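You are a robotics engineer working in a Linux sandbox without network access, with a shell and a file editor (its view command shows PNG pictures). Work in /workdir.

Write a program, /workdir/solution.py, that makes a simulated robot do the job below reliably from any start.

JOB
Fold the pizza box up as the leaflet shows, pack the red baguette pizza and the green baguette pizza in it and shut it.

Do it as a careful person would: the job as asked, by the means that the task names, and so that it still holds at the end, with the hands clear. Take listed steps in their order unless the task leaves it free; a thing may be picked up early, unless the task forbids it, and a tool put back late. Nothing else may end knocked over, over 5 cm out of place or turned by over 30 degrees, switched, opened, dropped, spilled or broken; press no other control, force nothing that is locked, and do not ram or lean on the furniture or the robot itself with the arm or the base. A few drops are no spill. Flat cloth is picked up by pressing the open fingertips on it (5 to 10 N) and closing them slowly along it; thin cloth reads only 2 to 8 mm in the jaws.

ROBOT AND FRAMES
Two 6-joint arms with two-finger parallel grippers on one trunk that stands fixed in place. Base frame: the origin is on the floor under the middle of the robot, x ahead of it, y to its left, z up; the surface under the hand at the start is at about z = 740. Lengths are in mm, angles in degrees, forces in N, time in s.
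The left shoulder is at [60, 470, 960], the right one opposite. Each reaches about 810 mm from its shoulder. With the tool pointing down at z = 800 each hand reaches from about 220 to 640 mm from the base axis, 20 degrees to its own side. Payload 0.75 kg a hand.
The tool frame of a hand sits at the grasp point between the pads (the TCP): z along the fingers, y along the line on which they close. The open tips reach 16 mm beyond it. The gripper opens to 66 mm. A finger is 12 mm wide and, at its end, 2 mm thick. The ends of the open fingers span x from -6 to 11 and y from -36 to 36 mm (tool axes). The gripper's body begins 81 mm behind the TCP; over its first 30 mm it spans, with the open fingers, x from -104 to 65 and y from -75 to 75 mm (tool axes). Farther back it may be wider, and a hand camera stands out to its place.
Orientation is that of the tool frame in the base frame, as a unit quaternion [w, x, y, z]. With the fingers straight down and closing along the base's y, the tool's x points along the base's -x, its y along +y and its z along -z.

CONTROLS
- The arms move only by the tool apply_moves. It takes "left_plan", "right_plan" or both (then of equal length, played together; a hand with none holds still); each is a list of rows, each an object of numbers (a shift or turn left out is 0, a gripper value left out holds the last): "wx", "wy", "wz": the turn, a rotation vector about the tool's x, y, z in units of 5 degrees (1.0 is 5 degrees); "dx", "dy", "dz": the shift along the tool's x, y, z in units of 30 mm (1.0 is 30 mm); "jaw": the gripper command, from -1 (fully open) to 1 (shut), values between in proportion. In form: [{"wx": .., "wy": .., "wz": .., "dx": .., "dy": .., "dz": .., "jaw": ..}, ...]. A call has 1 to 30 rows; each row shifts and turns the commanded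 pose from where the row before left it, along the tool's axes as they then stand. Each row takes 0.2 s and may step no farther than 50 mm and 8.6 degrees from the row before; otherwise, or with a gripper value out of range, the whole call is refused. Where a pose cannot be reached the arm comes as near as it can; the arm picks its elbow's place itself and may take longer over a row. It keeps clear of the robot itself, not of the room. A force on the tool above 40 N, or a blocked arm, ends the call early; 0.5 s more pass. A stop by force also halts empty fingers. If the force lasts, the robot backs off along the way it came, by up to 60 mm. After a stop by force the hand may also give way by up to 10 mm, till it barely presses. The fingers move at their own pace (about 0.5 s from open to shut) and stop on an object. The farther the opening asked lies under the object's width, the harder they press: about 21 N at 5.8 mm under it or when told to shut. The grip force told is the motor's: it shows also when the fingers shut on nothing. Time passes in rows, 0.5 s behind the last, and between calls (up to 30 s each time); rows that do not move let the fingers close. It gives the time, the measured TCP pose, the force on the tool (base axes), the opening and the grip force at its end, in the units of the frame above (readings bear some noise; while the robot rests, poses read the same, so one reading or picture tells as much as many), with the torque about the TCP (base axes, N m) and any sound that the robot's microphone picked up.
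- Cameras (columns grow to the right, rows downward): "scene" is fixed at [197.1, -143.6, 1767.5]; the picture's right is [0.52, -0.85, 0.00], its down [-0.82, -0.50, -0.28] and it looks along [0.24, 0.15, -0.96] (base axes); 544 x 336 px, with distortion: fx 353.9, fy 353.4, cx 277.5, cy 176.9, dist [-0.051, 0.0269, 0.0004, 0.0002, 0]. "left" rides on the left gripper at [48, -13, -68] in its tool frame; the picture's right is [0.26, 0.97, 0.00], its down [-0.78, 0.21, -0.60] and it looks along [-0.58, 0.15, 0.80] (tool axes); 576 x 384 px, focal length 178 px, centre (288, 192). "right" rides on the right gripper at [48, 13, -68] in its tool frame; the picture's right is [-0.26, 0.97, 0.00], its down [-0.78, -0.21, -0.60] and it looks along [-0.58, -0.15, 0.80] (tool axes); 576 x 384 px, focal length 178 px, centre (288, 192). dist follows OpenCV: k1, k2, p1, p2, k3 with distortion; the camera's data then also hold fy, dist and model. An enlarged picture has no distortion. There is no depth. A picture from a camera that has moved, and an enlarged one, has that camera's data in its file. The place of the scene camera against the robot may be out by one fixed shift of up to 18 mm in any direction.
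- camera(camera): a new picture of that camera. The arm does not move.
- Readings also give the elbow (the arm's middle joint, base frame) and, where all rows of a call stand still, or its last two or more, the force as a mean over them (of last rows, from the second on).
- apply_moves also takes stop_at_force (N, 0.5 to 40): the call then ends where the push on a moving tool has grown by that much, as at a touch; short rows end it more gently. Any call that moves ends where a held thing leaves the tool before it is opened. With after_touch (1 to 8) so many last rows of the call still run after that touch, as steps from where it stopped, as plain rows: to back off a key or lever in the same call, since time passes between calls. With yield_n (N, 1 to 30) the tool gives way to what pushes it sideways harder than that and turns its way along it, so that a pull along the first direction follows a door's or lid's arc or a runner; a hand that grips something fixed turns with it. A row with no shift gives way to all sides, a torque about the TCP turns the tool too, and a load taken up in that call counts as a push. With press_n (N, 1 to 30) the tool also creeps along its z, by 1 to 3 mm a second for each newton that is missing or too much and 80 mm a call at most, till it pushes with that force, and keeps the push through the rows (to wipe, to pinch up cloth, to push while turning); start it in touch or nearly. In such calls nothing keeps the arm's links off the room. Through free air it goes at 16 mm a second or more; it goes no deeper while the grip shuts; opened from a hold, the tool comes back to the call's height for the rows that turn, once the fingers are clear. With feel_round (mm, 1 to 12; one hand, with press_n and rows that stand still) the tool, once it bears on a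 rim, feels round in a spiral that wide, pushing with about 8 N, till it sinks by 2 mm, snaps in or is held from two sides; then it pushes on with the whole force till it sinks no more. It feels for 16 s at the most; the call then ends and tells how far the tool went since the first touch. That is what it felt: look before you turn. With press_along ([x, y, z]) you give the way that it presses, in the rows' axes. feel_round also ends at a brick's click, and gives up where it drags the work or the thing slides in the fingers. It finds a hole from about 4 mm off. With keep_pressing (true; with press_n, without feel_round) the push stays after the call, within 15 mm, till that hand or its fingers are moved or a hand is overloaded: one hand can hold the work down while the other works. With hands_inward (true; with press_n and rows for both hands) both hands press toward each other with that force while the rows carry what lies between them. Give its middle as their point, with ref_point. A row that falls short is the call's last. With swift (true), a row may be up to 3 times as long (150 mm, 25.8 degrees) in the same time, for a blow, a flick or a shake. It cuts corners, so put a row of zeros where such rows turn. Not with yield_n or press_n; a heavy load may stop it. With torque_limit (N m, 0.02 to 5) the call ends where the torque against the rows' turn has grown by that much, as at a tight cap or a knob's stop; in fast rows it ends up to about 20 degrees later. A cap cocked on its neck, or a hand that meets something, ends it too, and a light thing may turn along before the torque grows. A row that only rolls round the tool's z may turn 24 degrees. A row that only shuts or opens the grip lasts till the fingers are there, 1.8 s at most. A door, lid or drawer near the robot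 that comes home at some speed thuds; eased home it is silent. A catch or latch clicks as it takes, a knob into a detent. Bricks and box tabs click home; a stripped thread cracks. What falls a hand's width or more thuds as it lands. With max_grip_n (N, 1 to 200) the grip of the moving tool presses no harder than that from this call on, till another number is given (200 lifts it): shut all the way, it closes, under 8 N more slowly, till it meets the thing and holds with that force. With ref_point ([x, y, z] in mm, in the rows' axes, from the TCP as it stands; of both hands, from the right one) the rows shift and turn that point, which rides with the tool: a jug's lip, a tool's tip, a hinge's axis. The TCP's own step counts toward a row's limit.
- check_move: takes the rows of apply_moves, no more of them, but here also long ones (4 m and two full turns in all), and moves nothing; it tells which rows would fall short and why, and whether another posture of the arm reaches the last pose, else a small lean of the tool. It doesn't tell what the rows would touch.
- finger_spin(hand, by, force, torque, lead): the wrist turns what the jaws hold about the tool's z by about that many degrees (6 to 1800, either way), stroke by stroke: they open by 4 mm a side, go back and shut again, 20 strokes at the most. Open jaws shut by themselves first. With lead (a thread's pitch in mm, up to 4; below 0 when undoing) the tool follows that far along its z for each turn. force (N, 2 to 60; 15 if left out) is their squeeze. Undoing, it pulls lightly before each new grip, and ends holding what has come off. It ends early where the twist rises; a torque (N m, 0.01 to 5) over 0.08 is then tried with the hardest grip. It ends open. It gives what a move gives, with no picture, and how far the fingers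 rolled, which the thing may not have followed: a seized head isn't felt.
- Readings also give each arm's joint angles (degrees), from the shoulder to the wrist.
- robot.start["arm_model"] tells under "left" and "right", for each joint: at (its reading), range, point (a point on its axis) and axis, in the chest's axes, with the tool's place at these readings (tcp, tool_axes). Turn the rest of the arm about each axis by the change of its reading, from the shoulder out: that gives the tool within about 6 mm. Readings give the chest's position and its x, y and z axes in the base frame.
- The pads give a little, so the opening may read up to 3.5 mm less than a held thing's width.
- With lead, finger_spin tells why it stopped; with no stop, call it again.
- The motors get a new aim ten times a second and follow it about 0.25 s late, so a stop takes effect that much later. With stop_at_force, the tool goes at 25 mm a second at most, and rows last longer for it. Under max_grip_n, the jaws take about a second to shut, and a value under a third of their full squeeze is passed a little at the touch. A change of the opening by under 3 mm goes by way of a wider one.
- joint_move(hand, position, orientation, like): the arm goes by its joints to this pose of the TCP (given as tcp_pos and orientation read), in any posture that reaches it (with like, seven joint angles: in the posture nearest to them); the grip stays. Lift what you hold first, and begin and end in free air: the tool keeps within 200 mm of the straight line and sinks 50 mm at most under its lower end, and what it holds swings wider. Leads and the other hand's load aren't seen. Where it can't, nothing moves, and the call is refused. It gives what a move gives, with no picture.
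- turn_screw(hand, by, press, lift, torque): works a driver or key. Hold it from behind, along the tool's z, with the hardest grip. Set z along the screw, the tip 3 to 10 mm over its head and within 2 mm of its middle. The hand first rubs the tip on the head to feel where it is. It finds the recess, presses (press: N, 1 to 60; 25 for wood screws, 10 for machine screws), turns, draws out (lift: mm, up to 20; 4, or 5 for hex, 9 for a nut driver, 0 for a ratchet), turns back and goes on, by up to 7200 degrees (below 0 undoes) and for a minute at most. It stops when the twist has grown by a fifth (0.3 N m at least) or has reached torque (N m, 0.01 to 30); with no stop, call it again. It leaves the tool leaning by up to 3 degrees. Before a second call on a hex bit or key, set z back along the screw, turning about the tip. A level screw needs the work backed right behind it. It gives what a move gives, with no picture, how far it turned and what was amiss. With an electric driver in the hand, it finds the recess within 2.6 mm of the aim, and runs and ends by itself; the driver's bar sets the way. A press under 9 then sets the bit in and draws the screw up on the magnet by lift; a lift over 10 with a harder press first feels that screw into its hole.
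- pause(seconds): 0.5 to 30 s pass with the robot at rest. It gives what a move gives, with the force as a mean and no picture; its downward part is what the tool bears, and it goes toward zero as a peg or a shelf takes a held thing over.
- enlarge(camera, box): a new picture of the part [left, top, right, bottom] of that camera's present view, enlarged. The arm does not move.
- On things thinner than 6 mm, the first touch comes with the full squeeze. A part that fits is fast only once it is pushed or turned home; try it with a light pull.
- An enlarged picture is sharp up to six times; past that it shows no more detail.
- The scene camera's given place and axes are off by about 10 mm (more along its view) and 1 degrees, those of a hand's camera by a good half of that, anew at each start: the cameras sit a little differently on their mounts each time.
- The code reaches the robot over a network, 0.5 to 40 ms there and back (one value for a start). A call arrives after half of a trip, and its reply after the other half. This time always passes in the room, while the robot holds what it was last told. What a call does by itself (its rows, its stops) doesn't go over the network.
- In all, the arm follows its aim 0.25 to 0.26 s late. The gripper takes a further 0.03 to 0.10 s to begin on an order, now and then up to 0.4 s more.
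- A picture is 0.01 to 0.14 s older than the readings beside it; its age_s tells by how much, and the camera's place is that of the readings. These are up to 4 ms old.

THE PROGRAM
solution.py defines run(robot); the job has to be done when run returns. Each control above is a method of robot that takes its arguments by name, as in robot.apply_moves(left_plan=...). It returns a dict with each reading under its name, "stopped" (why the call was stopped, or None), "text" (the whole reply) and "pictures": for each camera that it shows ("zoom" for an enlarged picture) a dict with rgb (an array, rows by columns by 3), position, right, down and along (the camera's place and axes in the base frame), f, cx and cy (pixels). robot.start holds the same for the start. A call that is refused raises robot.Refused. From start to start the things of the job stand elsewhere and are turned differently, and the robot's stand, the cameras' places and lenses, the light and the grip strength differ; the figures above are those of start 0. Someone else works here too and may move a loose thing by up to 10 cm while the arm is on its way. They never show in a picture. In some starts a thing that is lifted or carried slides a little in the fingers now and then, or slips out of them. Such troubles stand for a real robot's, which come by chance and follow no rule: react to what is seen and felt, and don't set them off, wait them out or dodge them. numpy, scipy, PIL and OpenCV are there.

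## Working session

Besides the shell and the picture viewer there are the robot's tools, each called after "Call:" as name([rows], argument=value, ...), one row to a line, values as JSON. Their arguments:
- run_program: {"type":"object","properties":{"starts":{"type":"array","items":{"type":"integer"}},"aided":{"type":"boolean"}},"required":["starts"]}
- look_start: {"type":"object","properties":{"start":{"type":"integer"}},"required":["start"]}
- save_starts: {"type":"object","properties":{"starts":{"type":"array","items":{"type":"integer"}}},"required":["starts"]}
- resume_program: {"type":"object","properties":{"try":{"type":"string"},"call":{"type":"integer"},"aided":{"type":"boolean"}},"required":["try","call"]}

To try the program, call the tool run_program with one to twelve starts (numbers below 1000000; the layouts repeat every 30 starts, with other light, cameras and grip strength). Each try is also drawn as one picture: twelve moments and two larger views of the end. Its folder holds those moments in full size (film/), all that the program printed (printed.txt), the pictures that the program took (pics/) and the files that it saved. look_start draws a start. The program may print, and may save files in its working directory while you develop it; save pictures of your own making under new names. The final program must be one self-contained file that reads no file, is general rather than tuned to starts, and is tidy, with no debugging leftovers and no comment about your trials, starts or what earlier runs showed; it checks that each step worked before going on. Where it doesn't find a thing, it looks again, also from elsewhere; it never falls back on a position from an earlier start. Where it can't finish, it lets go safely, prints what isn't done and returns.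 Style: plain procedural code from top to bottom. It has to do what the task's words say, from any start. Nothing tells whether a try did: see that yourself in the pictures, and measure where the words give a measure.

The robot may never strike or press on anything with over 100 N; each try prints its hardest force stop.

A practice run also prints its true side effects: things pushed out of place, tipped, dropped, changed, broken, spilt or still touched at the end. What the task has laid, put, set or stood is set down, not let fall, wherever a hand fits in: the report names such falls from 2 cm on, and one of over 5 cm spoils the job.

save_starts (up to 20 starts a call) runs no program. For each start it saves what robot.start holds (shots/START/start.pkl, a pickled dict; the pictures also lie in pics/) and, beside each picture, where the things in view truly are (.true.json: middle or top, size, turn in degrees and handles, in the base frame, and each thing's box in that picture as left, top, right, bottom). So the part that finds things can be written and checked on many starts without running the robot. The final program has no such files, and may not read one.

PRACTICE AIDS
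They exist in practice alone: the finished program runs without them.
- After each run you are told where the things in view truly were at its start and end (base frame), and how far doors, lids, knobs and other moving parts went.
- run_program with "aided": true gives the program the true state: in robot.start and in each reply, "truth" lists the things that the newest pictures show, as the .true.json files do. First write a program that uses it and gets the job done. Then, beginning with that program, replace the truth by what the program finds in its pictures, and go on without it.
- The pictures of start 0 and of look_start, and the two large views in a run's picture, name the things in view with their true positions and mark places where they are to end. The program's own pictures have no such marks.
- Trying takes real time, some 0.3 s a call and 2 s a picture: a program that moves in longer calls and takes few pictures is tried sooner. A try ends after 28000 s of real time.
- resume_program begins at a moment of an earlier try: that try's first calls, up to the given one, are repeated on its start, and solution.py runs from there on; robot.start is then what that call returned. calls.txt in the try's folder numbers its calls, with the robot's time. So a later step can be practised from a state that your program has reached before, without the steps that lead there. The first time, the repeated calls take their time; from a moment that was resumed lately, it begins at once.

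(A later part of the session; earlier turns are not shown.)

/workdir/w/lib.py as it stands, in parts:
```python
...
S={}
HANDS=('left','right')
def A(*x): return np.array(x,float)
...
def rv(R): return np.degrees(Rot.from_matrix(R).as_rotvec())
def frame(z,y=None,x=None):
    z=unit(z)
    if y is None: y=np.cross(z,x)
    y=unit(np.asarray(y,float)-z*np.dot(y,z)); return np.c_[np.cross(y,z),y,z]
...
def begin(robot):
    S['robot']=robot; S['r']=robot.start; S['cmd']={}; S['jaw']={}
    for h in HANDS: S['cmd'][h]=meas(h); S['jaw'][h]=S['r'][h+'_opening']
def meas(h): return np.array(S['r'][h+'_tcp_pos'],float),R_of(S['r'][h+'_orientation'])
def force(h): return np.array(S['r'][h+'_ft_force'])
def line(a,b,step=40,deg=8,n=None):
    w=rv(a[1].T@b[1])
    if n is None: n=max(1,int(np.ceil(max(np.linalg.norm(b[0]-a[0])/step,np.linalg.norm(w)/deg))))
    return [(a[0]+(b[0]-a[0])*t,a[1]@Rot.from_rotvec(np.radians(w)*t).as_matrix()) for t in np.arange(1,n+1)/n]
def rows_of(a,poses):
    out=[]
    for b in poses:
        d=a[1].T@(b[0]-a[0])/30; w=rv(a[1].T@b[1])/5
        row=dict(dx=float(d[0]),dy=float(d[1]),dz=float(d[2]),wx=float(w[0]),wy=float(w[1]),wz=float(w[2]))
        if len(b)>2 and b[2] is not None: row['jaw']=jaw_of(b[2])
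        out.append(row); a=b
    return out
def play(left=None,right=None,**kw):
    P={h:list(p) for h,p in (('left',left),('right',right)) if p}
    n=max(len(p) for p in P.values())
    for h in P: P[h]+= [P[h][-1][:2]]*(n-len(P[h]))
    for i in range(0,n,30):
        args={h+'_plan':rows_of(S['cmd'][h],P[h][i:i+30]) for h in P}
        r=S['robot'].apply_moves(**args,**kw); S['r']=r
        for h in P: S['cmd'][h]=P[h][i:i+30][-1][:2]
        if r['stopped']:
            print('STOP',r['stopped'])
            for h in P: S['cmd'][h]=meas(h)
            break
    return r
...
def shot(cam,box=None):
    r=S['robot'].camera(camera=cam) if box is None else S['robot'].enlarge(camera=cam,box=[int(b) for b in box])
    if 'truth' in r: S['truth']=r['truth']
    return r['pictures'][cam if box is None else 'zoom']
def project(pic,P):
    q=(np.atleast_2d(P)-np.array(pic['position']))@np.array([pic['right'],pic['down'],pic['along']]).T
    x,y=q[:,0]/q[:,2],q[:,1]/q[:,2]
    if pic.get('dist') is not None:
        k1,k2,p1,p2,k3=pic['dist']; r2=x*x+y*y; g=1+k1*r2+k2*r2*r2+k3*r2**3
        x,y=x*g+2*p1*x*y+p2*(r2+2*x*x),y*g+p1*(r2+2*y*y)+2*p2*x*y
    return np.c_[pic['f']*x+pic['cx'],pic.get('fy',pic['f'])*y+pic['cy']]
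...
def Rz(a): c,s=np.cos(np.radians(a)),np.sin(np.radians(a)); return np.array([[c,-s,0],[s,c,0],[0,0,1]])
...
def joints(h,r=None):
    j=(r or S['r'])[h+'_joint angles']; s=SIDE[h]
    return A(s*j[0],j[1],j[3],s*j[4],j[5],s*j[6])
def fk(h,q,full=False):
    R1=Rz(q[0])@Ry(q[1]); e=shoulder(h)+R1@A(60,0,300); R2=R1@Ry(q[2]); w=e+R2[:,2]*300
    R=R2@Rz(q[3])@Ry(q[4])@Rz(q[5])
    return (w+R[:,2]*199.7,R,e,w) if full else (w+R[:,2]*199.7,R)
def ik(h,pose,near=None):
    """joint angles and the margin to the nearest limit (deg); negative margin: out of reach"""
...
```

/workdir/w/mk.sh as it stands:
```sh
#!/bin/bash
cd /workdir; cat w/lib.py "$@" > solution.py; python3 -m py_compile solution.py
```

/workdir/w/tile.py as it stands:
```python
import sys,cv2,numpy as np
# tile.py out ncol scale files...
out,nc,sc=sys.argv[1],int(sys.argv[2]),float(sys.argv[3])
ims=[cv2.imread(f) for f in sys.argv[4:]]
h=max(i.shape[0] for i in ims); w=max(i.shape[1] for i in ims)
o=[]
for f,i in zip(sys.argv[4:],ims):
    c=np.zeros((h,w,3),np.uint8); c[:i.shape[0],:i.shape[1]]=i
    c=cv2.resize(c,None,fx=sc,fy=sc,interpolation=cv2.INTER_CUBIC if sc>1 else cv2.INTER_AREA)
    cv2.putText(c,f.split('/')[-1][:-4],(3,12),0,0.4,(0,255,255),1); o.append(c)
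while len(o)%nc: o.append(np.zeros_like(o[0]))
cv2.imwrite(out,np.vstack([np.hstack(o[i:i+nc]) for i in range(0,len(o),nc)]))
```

Call:
run_program(starts=[0])

```text
start 0: the program ran to its end; ended at 58 s after 50 calls; force stops 0; side effects: none; picture: runs/005_start0/film.png
truly, at the start (base frame, mm): pizza box middle [417.0, 54.0, 741.0], turned 12.0 degrees; red baguette pizza middle [440.0, -222.0, 761.0], turned 101.0 degrees; pizza box inside top [417.0, 55.0, 743.0], turned 12.0 degrees; green baguette pizza middle [450.0, -290.0, 761.0], turned 96.0 degrees; red napkin middle [386.0, -502.0, 757.0], its own corners [[403.0, -572.0, 741.0], [484.0, -477.0, 764.0], [423.0, -379.0, 741.0], [307.0, -512.0, 741.0]], 34% lying open; pizza box left side middle [302.0, 29.0, 741.0], turned to 0.0 degrees (shut 90.0, open 0.0); pizza box left back ear middle [277.0, 149.0, 741.0], turned to 0.0 degrees (shut 90.0, open 0.0); serving board middle [445.0, -256.0, 746.0], turned 98.0 degrees; pizza box back wall middle [392.0, 174.0, 741.0], turned to -0.0 degrees (shut 90.0, open 0.0); yellow dish cloth middle [614.0, -503.0, 754.0], its own corners [[714.0, -504.0, 751.0], [663.0, -465.0, 741.0], [511.0, -477.0, 741.0], [633.0, -617.0, 742.0]], 37% lying open; pizza box left front ear middle [327.0, -91.0, 741.0], turned to -0.0 degrees (shut 90.0, open 0.0); pizza box front wall middle [443.0, -67.0, 741.0], turned to -0.0 degrees (shut 90.0, open 0.0); pizza box right side middle [533.0, 78.0, 741.0], turned to 0.0 degrees (shut 90.0, open 0.0); pizza box left lid wing middle [262.0, 271.0, 741.0], turned to 0.0 degrees (shut 90.0, open 0.0); pizza box right back ear middle [508.0, 198.0, 741.0], turned to 0.0 degrees (shut 90.0, open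 0.0); pizza box lid middle [368.0, 290.0, 741.0], turned to 0.0 degrees (shut 90.0, open 0.0)
truly, at the end (base frame, mm): pizza box middle [417.0, 54.0, 741.0], turned 12.0 degrees; red baguette pizza middle [440.0, -222.0, 761.0], turned 101.0 degrees; pizza box inside top [417.0, 55.0, 743.0], turned 12.0 degrees; green baguette pizza middle [450.0, -290.0, 761.0], turned 96.0 degrees; serving board middle [445.0, -256.0, 746.0], turned 98.0 degrees; pizza box right lid wing middle [473.0, 315.0, 741.0], turned to 0.0 degrees (shut 90.0, open 0.0); pizza box lid middle [368.0, 290.0, 741.0], turned to 0.0 degrees (shut 90.0, open 0.0); pizza box right back ear middle [508.0, 198.0, 741.0], turned to 0.0 degrees (shut 90.0, open 0.0); pizza box inner wall middle [455.0, -125.0, 741.0], turned to -0.0 degrees (shut 90.0, open 0.0); pizza box wall top middle [449.0, -96.0, 741.0], turned to -0.0 degrees (shut 90.0, open 0.0); pizza box back wall middle [392.0, 174.0, 741.0], turned to -0.0 degrees (shut 90.0, open 0.0); pizza box lid flap middle [345.0, 401.0, 741.0], turned to 0.0 degrees (shut 90.0, open 0.0); pizza box front wall middle [443.0, -67.0, 741.0], turned to -0.0 degrees (shut 90.0, open 0.0); pizza box left front ear middle [327.0, -91.0, 741.0], turned to -0.0 degrees (shut 90.0, open 0.0); pizza box left lid wing middle [262.0, 271.0, 741.0], turned to 0.0 degrees (shut 90.0, open 0.0); pizza box right front ear middle [558.0, -42.0, 741.0], turned to -0.0 degrees (shut 90.0, open 0.0)
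truly, parts that move: pizza box left side turns from 90 (shut) to 0 (open) degrees: 0 at the start, 0 to 0 on the way, 0 at the end; pizza box left back ear turns from 90 (shut) to 0 (open) degrees: 0 at the start, 0 to 0 on the way, 0 at the end; pizza box back wall turns from 90 (shut) to 0 (open) degrees: -0 at the start, -0 to -0 on the way, -0 at the end; pizza box left front ear turns from 90 (shut) to 0 (open) degrees: -0 at the start, -0 to -0 on the way, -0 at the end; pizza box front wall turns from 90 (shut) to 0 (open) degrees: -0 at the start, -0 to -0 on the way, -0 at the end; pizza box right side turns from 90 (shut) to 0 (open) degrees: 0 at the start, 0 to 0 on the way, 0 at the end; pizza box left lid wing turns from 90 (shut) to 0 (open) degrees: 0 at the start, 0 to 0 on the way, 0 at the end; pizza box right back ear turns from 90 (shut) to 0 (open) degrees: 0 at the start, 0 to 0 on the way, 0 at the end
left 0 [-0.1, 0.4, 0.4, -0.1]
left 1 [-0.7, 0.7, 0.9, -0.5]
left 2 [-0.2, 0.9, 0.9, -0.3]
left 3 [-1.2, -0.7, -0.4, -1.1]
left 4 [-0.3, -0.1, 0.3, -0.4]
left 5 [-0.3, 0.6, 0.7, -0.3]
e t=29.6 left p=[481.7 304.7 937.9] err=[-1.6 -1.   0.5] rerr=[-0.8  0.   0.7] F=[ 0.1 -0.2  1. ] T=[-0.03, 0.03, 0.03] op=66.0 ff=0.1
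right 0 [-0.1, 0.1, 0.0, -0.2]
right 1 [-0.3, 1.1, 0.9, -0.3]
right 2 [-0.4, 0.3, 0.5, -0.4]
right 3 [-0.6, 0.1, 0.0, -0.6]
right 4 [0.2, 0.3, 0.5, 0.0]
right 5 [-0.3, 0.8, 0.6, -0.4]
e t=58.5 right p=[ 458.8 -252.4  939. ] err=[ 0.9 -1.1  1.6] rerr=[-0.2 -0.5  0.3] F=[0.6 0.9 0.7] T=[0.0, 0.04, 0.05] op=66.0 ff=0.0
```

```bash
cd /workdir; cat >> w/lib.py <<'E'
DEAD=A(0.18,0.65,0.48,0.3,0.2,0.48)
def begin2(robot):
    begin(robot); S['des']={}; S['q']={}; S['lead']={}; S['bias']={}
    for h in HANDS:
        S['des'][h]=meas(h); S['q'][h]=ik(h,meas(h),joints(h))[0]; S['lead'][h]=np.zeros(6); S['bias'][h]=np.zeros(6)
def aim(h,poses):
    out=[]
    for b in poses:
        q,m=ik(h,b,S['q'][h])
        if m<0: print('REACH',h,b[0],q,m)
        S['lead'][h]=np.clip(S['lead'][h]+4*(q-S['q'][h]),-DEAD,DEAD); S['q'][h]=q; S['des'][h]=b[:2]
        out.append(fk(h,q+S['lead'][h]+S['bias'][h])+tuple(b[2:]))
    return out
def go(left=None,right=None,**kw):
    return play(left=left and aim('left',left),right=right and aim('right',right),**kw)
def lin(h,*ways,step=35,deg=6):
    out=[]; a=S['des'][h]
    for b in ways:
        l=line(a,b,step,deg)
        if len(b)>2: l[0]=l[0]+(b[2],)
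        out+=l; a=b
    return out
def arc(h,b,near=None):
    """joint-space line"""
    q0=S['q'][h]; q1,m=ik(h,b,q0 if near is None else near)
    if m<0: print('REACH',h,b[0],q1,m)
    n=1
    while True:
        l=[fk(h,q0+(q1-q0)*t) for t in np.arange(0,n+1)/n]
        if all(np.linalg.norm(a[0]-c[0])<36 and np.linalg.norm(rv(a[1].T@c[1]))<6 for a,c in zip(l,l[1:])) and abs(q1-q0).max()/n<9: break
        n+=1
    l=l[1:]
    if len(b)>2: l[0]=l[0]+(b[2],)
    return l
def mv(h,*ways,step=35,deg=6,**kw): return go(**{h:lin(h,*ways,step=step,deg=deg)},**kw)
def learn(h,g=1.0):
    q=ik(h,meas(h),S['q'][h])[0]; S['bias'][h]=np.clip(S['bias'][h]+g*(S['q'][h]-q),-1.5,1.5)
def sh(tag,h):
    p,R=meas(h); c=S['des'][h]
    print(f"{tag} t={S['r']['time_s']} {h} p={p} err={p-c[0]} rerr={rv(R@c[1].T)} F={force(h)} op={S['r'][h+'_opening']} q={joints(h).round().astype(int).tolist()}", S['r'].get('sound',''))
SHORT={'left side':'L','right side':'R','left front ear':'LF','right front ear':'RF','left back ear':'LB','right back ear':'RB','front wall':'F','wall top':'T','inner wall':'I','back wall':'B','lid':'lid','left lid wing':'LW','right lid wing':'RW','lid flap':'flap'}
def things():
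    t=S['truth']; return {x['name']:x for x in (t['things'] if isinstance(t,dict) else t)}
def tr(tag='',at=None,size=130):
    if 'scene' not in S: S['scene']=S['robot'].start['pictures'].get('scene') or shot('scene')
    c=project(S['scene'],[B(0,0,20) if at is None else at])[0]; d=np.linalg.norm(np.array(S['scene']['position'])-B(0,0,0)); w=size*S['scene']['f']/d*1.6
    shot('scene',[max(0,c[0]-w),max(0,c[1]-w*.62),min(544,c[0]+w),min(336,c[1]+w*.62)])
    if 'truth' not in S: return
    T=things(); b=T.get('pizza box',{})
    print('  ',tag,b.get('centre'),b.get('yaw'),'tilt',b.get('tilt'),' '.join(f"{SHORT[n[10:]]}={t['now']:.0f}" for n,t in T.items() if n[10:] in SHORT and abs(t['now'])>0.5))
def true_box():
    b=things()['pizza box']; S['box']=(A(b['centre'][0],b['centre'][1],740),Rz(b['yaw']))
def B(u,v,z): return S['box'][0]+S['box'][1]@A(u,v,z)
def Bd(u,v,z): return S['box'][1]@A(u,v,z)
def tip_pose(P,R,tip): return (P-R@tip,R)
E
cat > w/e3.py <<'E'
def run(robot):
    begin2(robot); S['truth']=robot.start['truth']; true_box()
    Rh=frame(Bd(0,0.7,-1),y=Bd(1,0,0))
    if Rh[2,0]>0: Rh=Rh@Rz(180)
    hold=lambda z: tip_pose(B(0,-125,z),Rh,A(6,0,16))
    Rl=frame(Bd(1,0,-1),x=Bd(0,1,0))
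    sg=-np.sign(Rl[2,1]); tip=A(2.5,sg*35,16)
    L=lambda u,z: tip_pose(B(u,20,z),Rl,tip)
    print(ik('right',hold(0)),ik('left',L(-150,0)))
    go(left=arc('left',L(-158,80)),right=arc('right',hold(80)))
    go(left=lin('left',L(-158,20)),right=lin('right',hold(20)))
    for h in HANDS: sh('above',h); learn(h)
    for z in (10,5,0,-5,-10,-15):
        mv('right',hold(z)); sh(z,'right')
    for z in (10,6,3,0,-3):
        mv('left',L(-158,z)); sh(z,'left')
    tr('down',B(-130,20,0),70); shot('left')
    for u in (-150,-144,-138,-132,-126,-120):
        mv('left',L(u,-3),step=3); sh(u,'left'); tr(u,B(-130,20,0),70)
    for z in (2,6,10,20):
        mv('left',L(-120,z),step=3); sh(z,'left'); tr(z,B(-130,20,0),70)
    shot('left')
E
w/mk.sh w/e3.py
```

```text
(no output)
```

Call:
run_program(starts=[0], aided=true)

```text
start 0: the program ran to its end; ended at 25 s after 36 calls; force stops 0; side effects: pizza box front is still touched; picture: runs/006_start0/film.png
truly, at the start (base frame, mm): pizza box middle [417.0, 54.0, 741.0], turned 12.0 degrees; red baguette pizza middle [440.0, -222.0, 761.0], turned 101.0 degrees; pizza box inside top [417.0, 55.0, 743.0], turned 12.0 degrees; green baguette pizza middle [450.0, -290.0, 761.0], turned 96.0 degrees; red napkin middle [386.0, -502.0, 757.0], its own corners [[403.0, -572.0, 741.0], [484.0, -477.0, 764.0], [423.0, -379.0, 741.0], [307.0, -512.0, 741.0]], 34% lying open; pizza box left side middle [302.0, 29.0, 741.0], turned to 0.0 degrees (shut 90.0, open 0.0); pizza box left back ear middle [277.0, 149.0, 741.0], turned to 0.0 degrees (shut 90.0, open 0.0); serving board middle [445.0, -256.0, 746.0], turned 98.0 degrees; pizza box back wall middle [392.0, 174.0, 741.0], turned to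 -0.0 degrees (shut 90.0, open 0.0); yellow dish cloth middle [614.0, -503.0, 754.0], its own corners [[714.0, -504.0, 751.0], [663.0, -465.0, 741.0], [511.0, -477.0, 741.0], [633.0, -617.0, 742.0]], 37% lying open; pizza box left front ear middle [327.0, -91.0, 741.0], turned to -0.0 degrees (shut 90.0, open 0.0); pizza box front wall middle [443.0, -67.0, 741.0], turned to -0.0 degrees (shut 90.0, open 0.0); pizza box right side middle [533.0, 78.0, 741.0], turned to 0.0 degrees (shut 90.0, open 0.0); pizza box left lid wing middle [262.0, 271.0, 741.0], turned to 0.0 degrees (shut 90.0, open 0.0); pizza box right back ear middle [508.0, 198.0, 741.0], turned to 0.0 degrees (shut 90.0, open 0.0); pizza box lid middle [368.0, 290.0, 741.0], turned to 0.0 degrees (shut 90.0, open 0.0)
truly, at the end (base frame, mm): pizza box middle [418.0, 55.0, 741.0], turned 12.0 degrees; red baguette pizza middle [440.0, -222.0, 761.0], turned 101.0 degrees; pizza box inside top [418.0, 57.0, 743.0], turned 12.0 degrees; green baguette pizza middle [450.0, -290.0, 761.0], turned 96.0 degrees; pizza box front wall middle [444.0, -65.0, 741.0], turned to -0.0 degrees (shut 90.0, open 0.0); pizza box wall top middle [450.0, -94.0, 741.0], turned to 0.3 degrees (shut 90.0, open 0.0); pizza box inner wall middle [456.0, -123.0, 742.0], turned to 0.0 degrees (shut 90.0, open 0.0); pizza box left side middle [303.0, 31.0, 741.0], turned to 0.0 degrees (shut 90.0, open 0.0); pizza box left front ear middle [328.0, -89.0, 741.0], turned to 0.0 degrees (shut 90.0, open 0.0); pizza box right front ear middle [559.0, -40.0, 742.0], turned to 0.0 degrees (shut 90.0, open 0.0); pizza box left back ear middle [277.0, 151.0, 742.0], turned to -0.0 degrees (shut 90.0, open 0.0); pizza box back wall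 middle [393.0, 176.0, 742.0], turned to -0.0 degrees (shut 90.0, open 0.0); pizza box right side middle [534.0, 80.0, 742.0], turned to -0.0 degrees (shut 90.0, open 0.0); serving board middle [445.0, -256.0, 746.0], turned 98.0 degrees; pizza box left lid wing middle [262.0, 273.0, 741.0], turned to 0.0 degrees (shut 90.0, open 0.0); pizza box lid middle [368.0, 292.0, 742.0], turned to 0.0 degrees (shut 90.0, open 0.0)
truly, parts that move: pizza box left side turns from 90 (shut) to 0 (open) degrees: 0 at the start, 0 to 0 on the way, 0 at the end; pizza box left back ear turns from 90 (shut) to 0 (open) degrees: 0 at the start, 0 to 0 on the way, -0 at the end; pizza box back wall turns from 90 (shut) to 0 (open) degrees: -0 at the start, -0 to -0 on the way, -0 at the end; pizza box left front ear turns from 90 (shut) to 0 (open) degrees: -0 at the start, -0 to -0 on the way, 0 at the end; pizza box front wall turns from 90 (shut) to 0 (open) degrees: -0 at the start, -0 to -0 on the way, -0 at the end; pizza box right side turns from 90 (shut) to 0 (open) degrees: 0 at the start, 0 to 0 on the way, -0 at the end; pizza box left lid wing turns from 90 (shut) to 0 (open) degrees: 0 at the start, 0 to 0 on the way, 0 at the end; pizza box right back ear turns from 90 (shut) to 0 (open) degrees: 0 at the start, 0 to 0 on the way, 0 at the end
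9 left p=[274.6  41.7 835.4] err=[ 2.6  0.6 49.3] rerr=[ 0.4 -0.5 -0.2] F=[0.6 0.1 4.1] op=66.0 q=[-81, 38, 91, 51, 66, -31] 
6 t=11.6 left p=[274.6  41.7 835.4] err=[ 2.6  0.6 53.3] rerr=[ 0.4 -0.5 -0.2] F=[ 0.2 -0.1  4.5] op=66.0 q=[-81, 38, 91, 51, 66, -31] 
3 t=12.4 left p=[274.6  41.7 835.4] err=[ 2.6  0.6 56.3] rerr=[ 0.4 -0.6 -0.1] F=[ 0.4 -0.9  5.4] op=66.0 q=[-81, 38, 91, 51, 66, -31] 
0 t=13.1 left p=[274.6  41.7 835.4] err=[ 2.6  0.6 59.3] rerr=[ 0.4 -0.6 -0.1] F=[ 0.4 -1.   5.1] op=66.0 q=[-81, 38, 91, 51, 66, -31] 
-3 t=13.8 left p=[274.6  41.7 835.4] err=[ 2.6  0.6 62.3] rerr=[ 0.4 -0.6 -0.1] F=[ 0.4 -1.1  5.1] op=66.0 q=[-81, 38, 91, 51, 66, -31] 
   down [418.0, 55.0, 741.0] 12.0 tilt 0 
-150 t=15.0 left p=[274.9  40.  834.4] err=[-4.9 -2.7 61.3] rerr=[ 0.3 -0.3 -1.2] F=[-2.5 -3.7  7.2] op=66.0 q=[-81, 37, 91, 52, 65, -30] 
   -150 [418.0, 55.0, 741.0] 12.0 tilt 0 
-144 t=16.1 left p=[275.2  38.9 834.1] err=[-10.4  -5.1  61. ] rerr=[ 0.2 -0.1 -1.8] F=[-4.7 -3.9  6.7] op=66.0 q=[-80, 37, 92, 52, 64, -30] 
   -144 [418.0, 55.0, 741.0] 12.0 tilt 0 
-138 t=17.1 left p=[294.3  50.5 833.1] err=[ 2.8  5.3 60. ] rerr=[ 0.9 -0.2 -0.2] F=[-0.2 -1.   0.7] op=66.0 q=[-78, 37, 92, 52, 64, -29] 
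   -138 [418.0, 55.0, 741.0] 12.0 tilt 0 
-132 t=18.0 left p=[297.5  50.7 832.7] err=[ 0.1  4.2 59.6] rerr=[ 0.9 -0.1 -0.5] F=[ 0.1 -0.6  0.6] op=66.0 q=[-78, 37, 92, 52, 64, -29] 
   -132 [418.0, 55.0, 741.0] 12.0 tilt 0 
-126 t=19.2 left p=[303.6  52.2 832.6] err=[ 0.3  4.5 59.5] rerr=[ 0.9 -0.1 -0.5] F=[-0.7  0.2  1.3] op=66.0 q=[-77, 37, 92, 53, 63, -29] 
   -126 [418.0, 55.0, 741.0] 12.0 tilt 0 
-120 t=20.3 left p=[308.4  53.8 832.5] err=[-0.7  4.8 59.4] rerr=[ 1.  -0.2 -0.4] F=[0.6 0.4 0.9] op=66.0 q=[-76, 37, 92, 53, 63, -28] 
   -120 [418.0, 55.0, 741.0] 12.0 tilt 0 
2 t=21.3 left p=[308.2  57.5 833.6] err=[-0.9  8.5 55.5] rerr=[2.2 0.1 0. ] F=[-0.3 -1.2 -1.7] op=66.0 q=[-76, 37, 92, 52, 64, -27] 
   2 [418.0, 55.0, 741.0] 12.0 tilt 0 
6 t=22.2 left p=[308.   57.6 837.1] err=[-1.1  8.6 55. ] rerr=[ 2.3  0.1 -0.1] F=[ 0.3 -0.5 -2.4] op=66.0 q=[-76, 37, 92, 52, 64, -27] 
   6 [418.0, 55.0, 741.0] 12.0 tilt 0 
10 t=23.2 left p=[308.4  57.7 841.6] err=[-0.7  8.7 55.5] rerr=[ 2.3  0.1 -0.1] F=[ 0.  -0.7 -2.2] op=66.0 q=[-76, 36, 92, 52, 64, -26] 
   10 [418.0, 55.0, 741.0] 12.0 tilt 0 
20 t=24.5 left p=[308.5  58.1 849.8] err=[-0.6  9.1 53.7] rerr=[ 2.5  0.2 -0.1] F=[-0.1 -0.1 -2.3] op=66.0 q=[-76, 35, 92, 52, 65, -25] 
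   20 [418.0, 55.0, 741.0] 12.0 tilt 0
```

```bash
cd /workdir; head -14 runs/006_start0/printed.txt | cut -c1-200; ls runs/006_start0/pics/*.png | xargs -n1 basename | tr '\n' ' '; python3 w/tile.py w/t.png 2 1 $(ls runs/006_start0/film/*.png | sed -n '7p;12p')
```

```text
(array([ 35. ,  49.1,  80.3,  47.1,  46.1, -99.4]), np.float64(20.854808893548928)) (array([-79.9,  44.7,  90.8,  54.1,  60.8, -36.6]), np.float64(25.336694988129516))
above t=5.8 left p=[274.6  42.  835.5] err=[ 2.6  0.9 39.4] rerr=[ 0.4 -0.5 -0. ] F=[0.1 0.1 1.9] op=66.0 q=[-81, 38, 91, 51, 66, -31] 
above t=5.8 right p=[445.  -74.8 801.2] err=[ 1.1 -2.4 24.7] rerr=[-0.8 -0.1  0.2] F=[ 0.5  0.6 -0.1] op=66.0 q=[35, 44, 80, 43, 50, -94] 
10 t=6.5 right p=[446.2 -73.1 780.9] err=[ 2.3 -0.7 14.4] rerr=[-0.1 -0.7 -0.4] F=[-0.4  0.4  0.1] op=66.0 q=[35, 46, 81, 45, 47, -97] 
5 t=7.2 right p=[445.8 -73.1 775.6] err=[ 1.9 -0.7 14.1] rerr=[-0.2 -0.6 -0.5] F=[0.4 0.8 0.7] op=66.0 q=[35, 47, 81, 46, 47, -97] 
0 t=7.9 right p=[445.5 -73.1 770.4] err=[ 1.6 -0.7 13.9] rerr=[-0.  -0.6 -0.4] F=[ 0.7 -0.1  0.8] op=66.0 q=[35, 47, 81, 46, 46, -98] 
-5 t=8.8 right p=[445.6 -73.  768.2] err=[ 1.7 -0.6 16.7] rerr=[-0.  -0.6 -0.3] F=[-1.2 -2.1  4.8] op=66.0 q=[35, 48, 81, 46, 46, -98] 
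-10 t=9.5 right p=[445.8 -73.  767.8] err=[ 1.9 -0.6 21.3] rerr=[ 0.2 -0.4 -0.6] F=[-3.7 -6.1 13.1] op=66.0 q=[35, 48, 81, 47, 46, -98] 
-15 t=10.2 right p=[446.8 -72.2 767.8] err=[ 2.9  0.2 26.3] rerr=[ 0.5 -0.2 -0.7] F=[-3.9 -6.6 15.9] op=66.0 q=[35, 48, 81, 47, 46, -99] 
10 t=10.9 left p=[274.6  41.7 835.4] err=[ 2.6  0.6 49.3] rerr=[ 0.4 -0.5 -0.2] F=[0.6 0.1 4.1] op=66.0 q=[-81, 38, 91, 51, 66, -31] 
6 t=11.6 left p=[274.6  41.7 835.4] err=[ 2.6  0.6 53.3] rerr=[ 0.4 -0.5 -0.2] F=[ 0.2 -0.1  4.5] op=66.0 q=[-81, 38, 91, 51, 66, -31] 
3 t=12.4 left p=[274.6  41.7 835.4] err=[ 2.6  0.6 56.3] rerr=[ 0.4 -0.6 -0.1] F=[ 0.4 -0.9  5.4] op=66.0 q=[-81, 38, 91, 51, 66, -31] 
0 t=13.1 left p=[274.6  41.7 835.4] err=[ 2.6  0.6 59.3] rerr=[ 0.4 -0.6 -0.1] F=[ 0.4 -1.   5.1] op=66.0 q=[-81, 38, 91, 51, 66, -31] 
-3 t=13.8 left p=[274.6  41.7 835.4] err=[ 2.6  0.6 62.3] rerr=[ 0.4 -0.6 -0.1] F=[ 0.4 -1.1  5.1] op=66.0 q=[-81, 38, 91, 51, 66, -31] 
000_left.png 000_right.png 000_scene.png 016_zoom.png 017_left.png 019_zoom.png 022_zoom.png 024_zoom.png 026_zoom.png 028_zoom.png 030_zoom.png 033_zoom.png 035_zoom.png 037_zoom.png 039_zoom.png 040_left.png 
```

View /workdir/w/t.png

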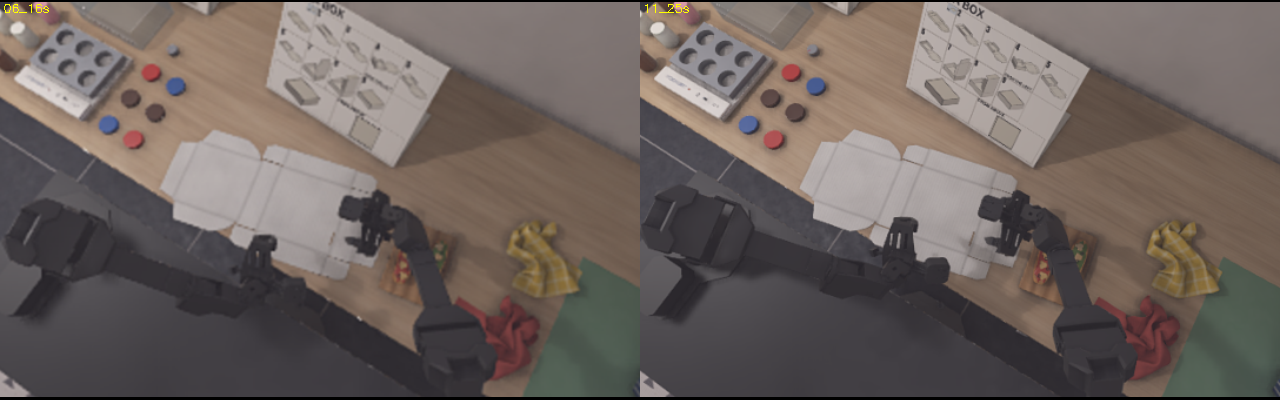

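```bash
cd /workdir; cat > w/e4.py <<'E'
def ok(h,pose):
    r=S['robot'].check_move(**{h+'_plan':rows_of(S['cmd'][h],[pose])})
    return r['text'].startswith('every'),r
def run(robot):
    begin2(robot)
    D=frame([0,0,-1],[0,1,0])
    go(left=arc('left',(A(300,150,950),D)),right=arc('right',(A(300,-450,950),D)))
    r=ok('left',(A(150,150,760),D))[1]; print({k:v for k,v in r.items()})
    def bis(f,a,b):
        for i in range(7):
            m=(a+b)/2
            if ok('left',f(m))[0]: a=m
            else: b=m
        return round(a,1)
    print('top',bis(lambda z:(A(50,150,z),D),950,750))
    for z in (840,800,760):
        print('front',z,[bis(lambda x:(A(x,y,z),D),330,80) for y in (0,200)],bis(lambda x:(A(x,200,z),Rz(-90)@D),330,80))
    print('near shoulder',[bis(lambda x:(A(x,y,780),D),400,80) for y in (350,470,600)])
    r=mv('left',(A(300,150,780),D),(A(150,150,780),D)); print(r['text'][-500:],r['stopped']); sh('x','left')
E
w/mk.sh w/e4.py
```

```text
(no output)
```

Call:
run_program(starts=[7])

```text
start 7: the program ran to its end; ended at 8 s after 94 calls; force stops 0; side effects: none; picture: runs/007_start7/film.png
truly, at the start (base frame, mm): pizza box middle [454.0, 203.0, 741.0], turned 0.0 degrees; red baguette pizza middle [377.0, -86.0, 761.0], turned 63.0 degrees; pizza box inside top [454.0, 205.0, 743.0], turned 0.0 degrees; green baguette pizza middle [342.0, -145.0, 761.0], turned 58.0 degrees; serving board middle [359.0, -115.0, 746.0], turned 60.0 degrees; pizza box inner wall middle [455.0, 20.0, 741.0], turned to -0.0 degrees (shut 90.0, open 0.0); pizza box left front ear middle [337.0, 80.0, 741.0], turned to -0.0 degrees (shut 90.0, open 0.0); pizza box wall top middle [455.0, 50.0, 741.0], turned to -0.0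 degrees (shut 90.0, open 0.0); pizza box left side middle [336.0, 202.0, 741.0], turned to 0.0 degrees (shut 90.0, open 0.0); pizza box front wall middle [455.0, 80.0, 741.0], turned to -0.0 degrees (shut 90.0, open 0.0); red napkin middle [336.0, -352.0, 757.0], its own corners [[353.0, -422.0, 741.0], [434.0, -327.0, 764.0], [373.0, -229.0, 741.0], [257.0, -362.0, 741.0]], 34% lying open; pizza box left back ear middle [336.0, 325.0, 741.0], turned to 0.0 degrees (shut 90.0, open 0.0); pizza box back wall middle [454.0, 326.0, 741.0], turned to -0.0 degrees (shut 90.0, open 0.0); pizza box right front ear middle [573.0, 81.0, 741.0], turned to -0.0 degrees (shut 90.0, open 0.0); yellow dish cloth middle [564.0, -353.0, 754.0], its own corners [[664.0, -354.0, 751.0], [613.0, -315.0, 741.0], [461.0, -327.0, 741.0], [583.0, -467.0, 742.0]], 37% lying open; pizza box right side middle [572.0, 203.0, 741.0], turned to 0.0 degrees (shut 90.0, open 0.0)
truly, at the end (base frame, mm): pizza box middle [454.0, 203.0, 741.0], turned 0.0 degrees; red baguette pizza middle [377.0, -86.0, 761.0], turned 63.0 degrees; pizza box inside top [454.0, 205.0, 743.0], turned 0.0 degrees; green baguette pizza middle [342.0, -145.0, 761.0], turned 58.0 degrees; pizza box left side middle [336.0, 202.0, 741.0], turned to 0.0 degrees (shut 90.0, open 0.0); pizza box left front ear middle [337.0, 80.0, 741.0], turned to -0.0 degrees (shut 90.0, open 0.0); red napkin middle [336.0, -352.0, 757.0], its own corners [[353.0, -422.0, 741.0], [434.0, -327.0, 764.0], [373.0, -229.0, 741.0], [257.0, -362.0, 741.0]], 34% lying open; pizza box left back ear middle [336.0, 325.0, 741.0], turned to 0.0 degrees (shut 90.0, open 0.0); pizza box front wall middle [455.0, 80.0, 741.0], turned to -0.0 degrees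 (shut 90.0, open 0.0); pizza box wall top middle [455.0, 50.0, 741.0], turned to -0.0 degrees (shut 90.0, open 0.0); pizza box inner wall middle [455.0, 20.0, 741.0], turned to -0.0 degrees (shut 90.0, open 0.0); pizza box back wall middle [454.0, 326.0, 741.0], turned to -0.0 degrees (shut 90.0, open 0.0); serving board middle [359.0, -115.0, 746.0], turned 60.0 degrees; pizza box left lid wing middle [346.0, 447.0, 741.0], turned to 0.0 degrees (shut 90.0, open 0.0); yellow dish cloth middle [564.0, -353.0, 754.0], its own corners [[664.0, -354.0, 751.0], [613.0, -315.0, 741.0], [461.0, -327.0, 741.0], [583.0, -467.0, 742.0]], 37% lying open; pizza box right side middle [572.0, 203.0, 741.0], turned to 0.0 degrees (shut 90.0, open 0.0)
truly, parts that move: pizza box inner wall turns from 90 (shut) to 0 (open) degrees: -0 at the start, -0 to -0 on the way, -0 at the end; pizza box left front ear turns from 90 (shut) to 0 (open) degrees: -0 at the start, -0 to -0 on the way, -0 at the end; pizza box wall top turns from 90 (shut) to 0 (open) degrees: -0 at the start, -0 to -0 on the way, -0 at the end; pizza box left side turns from 90 (shut) to 0 (open) degrees: 0 at the start, 0 to 0 on the way, 0 at the end; pizza box front wall turns from 90 (shut) to 0 (open) degrees: -0 at the start, -0 to -0 on the way, -0 at the end; pizza box left back ear turns from 90 (shut) to 0 (open) degrees: 0 at the start, 0 to 0 on the way, 0 at the end; pizza box back wall turns from 90 (shut) to 0 (open) degrees: -0 at the start, -0 to -0 on the way, -0 at the end; pizza box right front ear turns from 90 (shut) to 0 (open) degrees: -0 at the start, -0 to -0 on the way, -0 at the end
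{'stopped': None, 'text': "left hand would fall short: row 1 (row 1: the arm would meet the robot's body; short by 64.0 mm and 0.0 degrees; no clear posture reaches the last pose from here)", 'left hand would fall short': "row 1 (row 1: the arm would meet the robot's body; short by 64.0 mm and 0.0 degrees; no clear posture reaches the last pose from here)", 'pictures': {}}
top 851.6
front 840 [183.5, 183.5] 208.9
front 800 [191.3, 191.3] 228.4
front 760 [201.1, 226.5] 234.3
near shoulder [202.5, 230.0, 212.5]
bot's body; short by 25.0 mm and 0.0 degrees)
right_tcp_pos: [297.3, -445.6, 949.0]
right_orientation: [0.0, -0.003, 1.0, 0.01]
right_ft_force: [2.1, -0.1, 0.4]
right_wrist_torque: [-0.03, 0.01, -0.05]
right_opening: 66.1
right_finger_force: 0.0
right_joint angles: [4.9, -18.6, 0.0, 131.0, 1.3, 67.5, 4.0]
right_elbow: [20.4, -473.1, 1264.8]
left joints allow a turn about the tool's z of: [0.0, 0.0]
chest position: [-0.1, 0.0, 959.8]
chest axes: [[1.0, 0.0, 0.0], [0.0, 1.0, 0.0], [0.0, 0.0, 1.0]] None
x t=7.5 left p=[205.9 150.2 778.8] err=[55.9  0.2 -1.2] rerr=[0.  0.  0.6] F=[ 0.4 -2.  -1.3] op=66.1 q=[-66, 22, 120, 0, 38, -66]
```

```bash
cd /workdir
python3 - <<'E'
s=open('w/lib.py').read()
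s=s.replace("        if r['stopped']:\n","        for l in r['text'].split('\\n'):\n            if 'short' in l or 'sound' in l or 'click' in l or 'heard' in l: print('   TEXT',l[:260])\n        if r['stopped']:\n")
open('w/lib.py','w').write(s)
E
sed -i 's/B(0,-125,z)/B(0,-140,z)/; s/for z in (10,5,0,-5,-10,-15)/for z in (0,-5,-10)/; s/for z in (10,6,3,0,-3)/for z in (6,3,0,-3)/' w/e3.py; w/mk.sh w/e3.py
```

```text
(no output)
```

Call:
run_program(starts=[7], aided=true)

```text
start 7: the program ran to its end; ended at 22 s after 32 calls; force stops 0; side effects: pizza box front is still touched; picture: runs/008_start7/film.png
truly, at the start (base frame, mm): pizza box middle [454.0, 203.0, 741.0], turned 0.0 degrees; red baguette pizza middle [377.0, -86.0, 761.0], turned 63.0 degrees; pizza box inside top [454.0, 205.0, 743.0], turned 0.0 degrees; green baguette pizza middle [342.0, -145.0, 761.0], turned 58.0 degrees; serving board middle [359.0, -115.0, 746.0], turned 60.0 degrees; pizza box inner wall middle [455.0, 20.0, 741.0], turned to -0.0 degrees (shut 90.0, open 0.0); pizza box left front ear middle [337.0, 80.0, 741.0], turned to -0.0 degrees (shut 90.0, open 0.0); pizza box wall top middle [455.0, 50.0, 741.0], turned to -0.0 degrees (shut 90.0, open 0.0); pizza box left side middle [336.0, 202.0, 741.0], turned to 0.0 degrees (shut 90.0, open 0.0); pizza box front wall middle [455.0, 80.0, 741.0], turned to -0.0 degrees (shut 90.0, open 0.0); red napkin middle [336.0, -352.0, 757.0], its own corners [[353.0, -422.0, 741.0], [434.0, -327.0, 764.0], [373.0, -229.0, 741.0], [257.0, -362.0, 741.0]], 34% lying open; pizza box left back ear middle [336.0, 325.0, 741.0], turned to 0.0 degrees (shut 90.0, open 0.0); pizza box back wall middle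 [454.0, 326.0, 741.0], turned to -0.0 degrees (shut 90.0, open 0.0); pizza box right front ear middle [573.0, 81.0, 741.0], turned to -0.0 degrees (shut 90.0, open 0.0); yellow dish cloth middle [564.0, -353.0, 754.0], its own corners [[664.0, -354.0, 751.0], [613.0, -315.0, 741.0], [461.0, -327.0, 741.0], [583.0, -467.0, 742.0]], 37% lying open; pizza box right side middle [572.0, 203.0, 741.0], turned to 0.0 degrees (shut 90.0, open 0.0)
truly, at the end (base frame, mm): pizza box middle [481.0, 196.0, 742.0], turned -3.0 degrees; red baguette pizza middle [377.0, -86.0, 761.0], turned 63.0 degrees; pizza box inside top [481.0, 198.0, 743.0], turned -3.0 degrees; green baguette pizza middle [342.0, -145.0, 761.0], turned 58.0 degrees; pizza box wall top middle [472.0, 43.0, 741.0], turned to 0.1 degrees (shut 90.0, open 0.0); pizza box front wall middle [474.0, 73.0, 741.0], turned to -0.0 degrees (shut 90.0, open 0.0); pizza box inner wall middle [470.0, 14.0, 742.0], turned to -0.0 degrees (shut 90.0, open 0.0); pizza box left side middle [363.0, 203.0, 741.0], turned to -0.0 degrees (shut 90.0, open 0.0); pizza box right front ear middle [592.0, 67.0, 742.0], turned to 0.0 degrees (shut 90.0, open 0.0); pizza box left front ear middle [356.0, 80.0, 742.0], turned to 0.1 degrees (shut 90.0, open 0.0); pizza box left back ear middle [371.0, 325.0, 742.0], turned to 0.1 degrees (shut 90.0, open 0.0); pizza box back wall middle [488.0, 319.0, 742.0], turned to -0.0 degrees (shut 90.0, open 0.0); pizza box right side middle [599.0, 189.0, 742.0], turned to 0.0 degrees (shut 90.0, open 0.0); serving board middle [359.0, -115.0, 746.0], turned 60.0 degrees; pizza box left lid wing middle [388.0, 447.0, 742.0], turned to 0.0 degrees (shut 90.0, open 0.0); pizza box lid middle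 [495.0, 437.0, 741.0], turned to 0.0 degrees (shut 90.0, open 0.0)
truly, parts that move: pizza box inner wall turns from 90 (shut) to 0 (open) degrees: -0 at the start, -0 to -0 on the way, -0 at the end; pizza box left front ear turns from 90 (shut) to 0 (open) degrees: -0 at the start, -0 to 0.1 on the way, 0.1 at the end; pizza box wall top turns from 90 (shut) to 0 (open) degrees: -0 at the start, -0 to 0.1 on the way, 0.1 at the end; pizza box left side turns from 90 (shut) to 0 (open) degrees: 0 at the start, 0 to 0 on the way, -0 at the end; pizza box front wall turns from 90 (shut) to 0 (open) degrees: -0 at the start, -0 to -0 on the way, -0 at the end; pizza box left back ear turns from 90 (shut) to 0 (open) degrees: 0 at the start, 0 to 0.1 on the way, 0.1 at the end; pizza box back wall turns from 90 (shut) to 0 (open) degrees: -0 at the start, -0 to -0 on the way, -0 at the end; pizza box right front ear turns from 90 (shut) to 0 (open) degrees: -0 at the start, -0 to -0 on the way, 0 at the end
9. ] err=[ 4.9  4.8 12.5] rerr=[ 1.2 -0.8 -0.5] F=[-4.6 -4.6  5.9] op=65.5 q=[46, 65, 48, 34, 44, -63] 
6 t=9.1 left p=[311.4 220.3 782.7] err=[ 2.  -0.2  0.6] rerr=[-0.1 -0.3 -0.1] F=[-0.2  0.9  1.2] op=66.1 q=[-66, 24, 137, 95, 41, -64] 
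3 t=9.8 left p=[311.3 220.  779.8] err=[ 1.9 -0.5  0.7] rerr=[ 0.  -0.3 -0.1] F=[-0.6  0.5  1.5] op=66.1 q=[-66, 25, 137, 95, 41, -65] 
0 t=10.6 left p=[311.9 218.9 777.3] err=[ 2.5 -1.6  1.2] rerr=[-0.1 -0.4 -0.1] F=[-0.9  1.6  1. ] op=66.1 q=[-66, 26, 137, 96, 41, -65] 
-3 t=11.3 left p=[311.  218.1 775.1] err=[ 1.6 -2.4  2. ] rerr=[-0.1 -0.4 -0.1] F=[-0.4  1.2  1.3] op=66.1 q=[-67, 26, 137, 96, 41, -66] 
   down [456.0, 206.0, 742.0] 1.0 tilt 0 
-150 t=12.5 left p=[316.8 216.3 775.1] err=[-0.6 -4.2  2. ] rerr=[ 0.1 -0.2 -0.8] F=[-0.9  1.5  1.1] op=66.1 q=[-65, 26, 136, 97, 40, -65] 
   -150 [456.0, 206.0, 742.0] 1.0 tilt 0 
-144 t=13.4 left p=[320.4 216.  775.2] err=[-3.  -4.5  2.1] rerr=[ 0.2  0.  -1.1] F=[-5.1  2.   4.9] op=66.1 q=[-65, 26, 136, 97, 40, -64] 
   -144 [459.0, 205.0, 741.0] 0.0 tilt 0 
-138 t=14.4 left p=[325.4 215.4 775. ] err=[-4.  -5.1  1.9] rerr=[ 0.4 -0.  -1.1] F=[-4.7  2.5  5.3] op=66.1 q=[-64, 27, 135, 98, 40, -64] 
   -138 [464.0, 203.0, 742.0] 0.0 tilt 0 
-132 t=15.4 left p=[330.5 215.4 774.9] err=[-4.9 -5.1  1.8] rerr=[ 0.5  0.2 -1.3] F=[-4.3  2.6  3.8] op=66.1 q=[-63, 27, 135, 98, 39, -63] 
   -132 [469.0, 202.0, 742.0] -1.0 tilt 0 
-126 t=16.4 left p=[336.5 215.3 774.8] err=[-4.9 -5.2  1.7] rerr=[ 0.3 -0.  -1.3] F=[-6.4  3.8  7.8] op=66.0 q=[-62, 27, 134, 99, 39, -63] 
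   -126 [475.0, 199.0, 742.0] -2.0 tilt 0 
-120 t=17.3 left p=[342.4 214.7 774.9] err=[-5.  -5.8  1.8] rerr=[ 0.3 -0.  -1.3] F=[-8.3  5.1  8.5] op=65.8 q=[-61, 27, 133, 99, 38, -62] 
   -120 [480.0, 196.0, 742.0] -3.0 tilt 0 
2 t=18.3 left p=[346.6 215.3 779.6] err=[-0.8 -5.2  1.5] rerr=[-0.3 -0.1 -0.6] F=[ 0.5 -1.9 -2.6] op=65.7 q=[-60, 26, 133, 99, 38, -62] 
   2 [481.0, 196.0, 742.0] -3.0 tilt 0 
6 t=19.3 left p=[345.4 217.5 782.8] err=[-2.  -3.   0.7] rerr=[-0.1  0.1 -0.6] F=[ 1.1 -0.9 -1.3] op=65.7 q=[-60, 26, 134, 98, 38, -60] 
   6 [481.0, 196.0, 742.0] -3.0 tilt 0 
10 t=20.2 left p=[345.9 217.9 786.4] err=[-1.5 -2.6  0.3] rerr=[ 0.1  0.2 -0.6] F=[-0.1 -0.9 -2.2] op=65.7 q=[-60, 25, 134, 97, 38, -59] 
   10 [481.0, 196.0, 742.0] -3.0 tilt 0 
20 t=21.6 left p=[346.6 217.4 798.5] err=[-0.8 -3.1  2.4] rerr=[-0.1  0.1 -0.5] F=[ 0.8 -1.3 -1.3] op=65.7 q=[-60, 22, 134, 94, 38, -55] 
   20 [481.0, 196.0, 742.0] -3.0 tilt 0
```

```bash
cd /workdir; head -7 runs/008_start7/printed.txt | cut -c1-200; python3 w/tile.py w/t.png 3 0.9 $(ls runs/008_start7/pics/*.png | sed -n '4p;5p;8p;11p;13p;16p')
```

```text
(array([ 46.4,  63.9,  49.2,  33.8,  45.2, -63.2]), np.float64(6.091040273175011)) (array([-65. ,  26. , 136.6, -83.5, -40.2, 114.9]), np.float64(41.412498982873416))
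above t=6.1 left p=[311.3 221.5 794.8] err=[ 1.9  1.  -1.3] rerr=[-0.  -0.   0.3] F=[-0.9  0.7  1.2] op=66.1 q=[-66, 22, 138, 91, 40, -60] 
above t=6.1 right p=[451.9  58.  769.4] err=[-2.1 -0.7 -7.1] rerr=[-0.5  0.5  0.6] F=[-1.7 -1.7  0.2] op=66.1 q=[46, 63, 49, 33, 47, -62] 
0 t=6.9 right p=[456.2  60.8 762.6] err=[2.2 2.1 6.1] rerr=[ 0.6 -0.6 -0.2] F=[-1.1 -0.6  0.9] op=66.1 q=[46, 64, 49, 34, 45, -63] 
-5 t=7.6 right p=[457.1  61.5 759.4] err=[3.1 2.8 7.9] rerr=[ 0.7 -0.6 -0.4] F=[-4.3 -4.1  5.4] op=65.8 q=[46, 64, 49, 34, 45, -63] 
-10 t=8.3 right p=[458.9  63.5 759. ] err=[ 4.9  4.8 12.5] rerr=[ 1.2 -0.8 -0.5] F=[-4.6 -4.6  5.9] op=65.5 q=[46, 65, 48, 34, 44, -63] 
6 t=9.1 left p=[311.4 220.3 782.7] err=[ 2.  -0.2  0.6] rerr=[-0.1 -0.3 -0.1] F=[-0.2  0.9  1.2] op=66.1 q=[-66, 24, 137, 95, 41, -64] 
```

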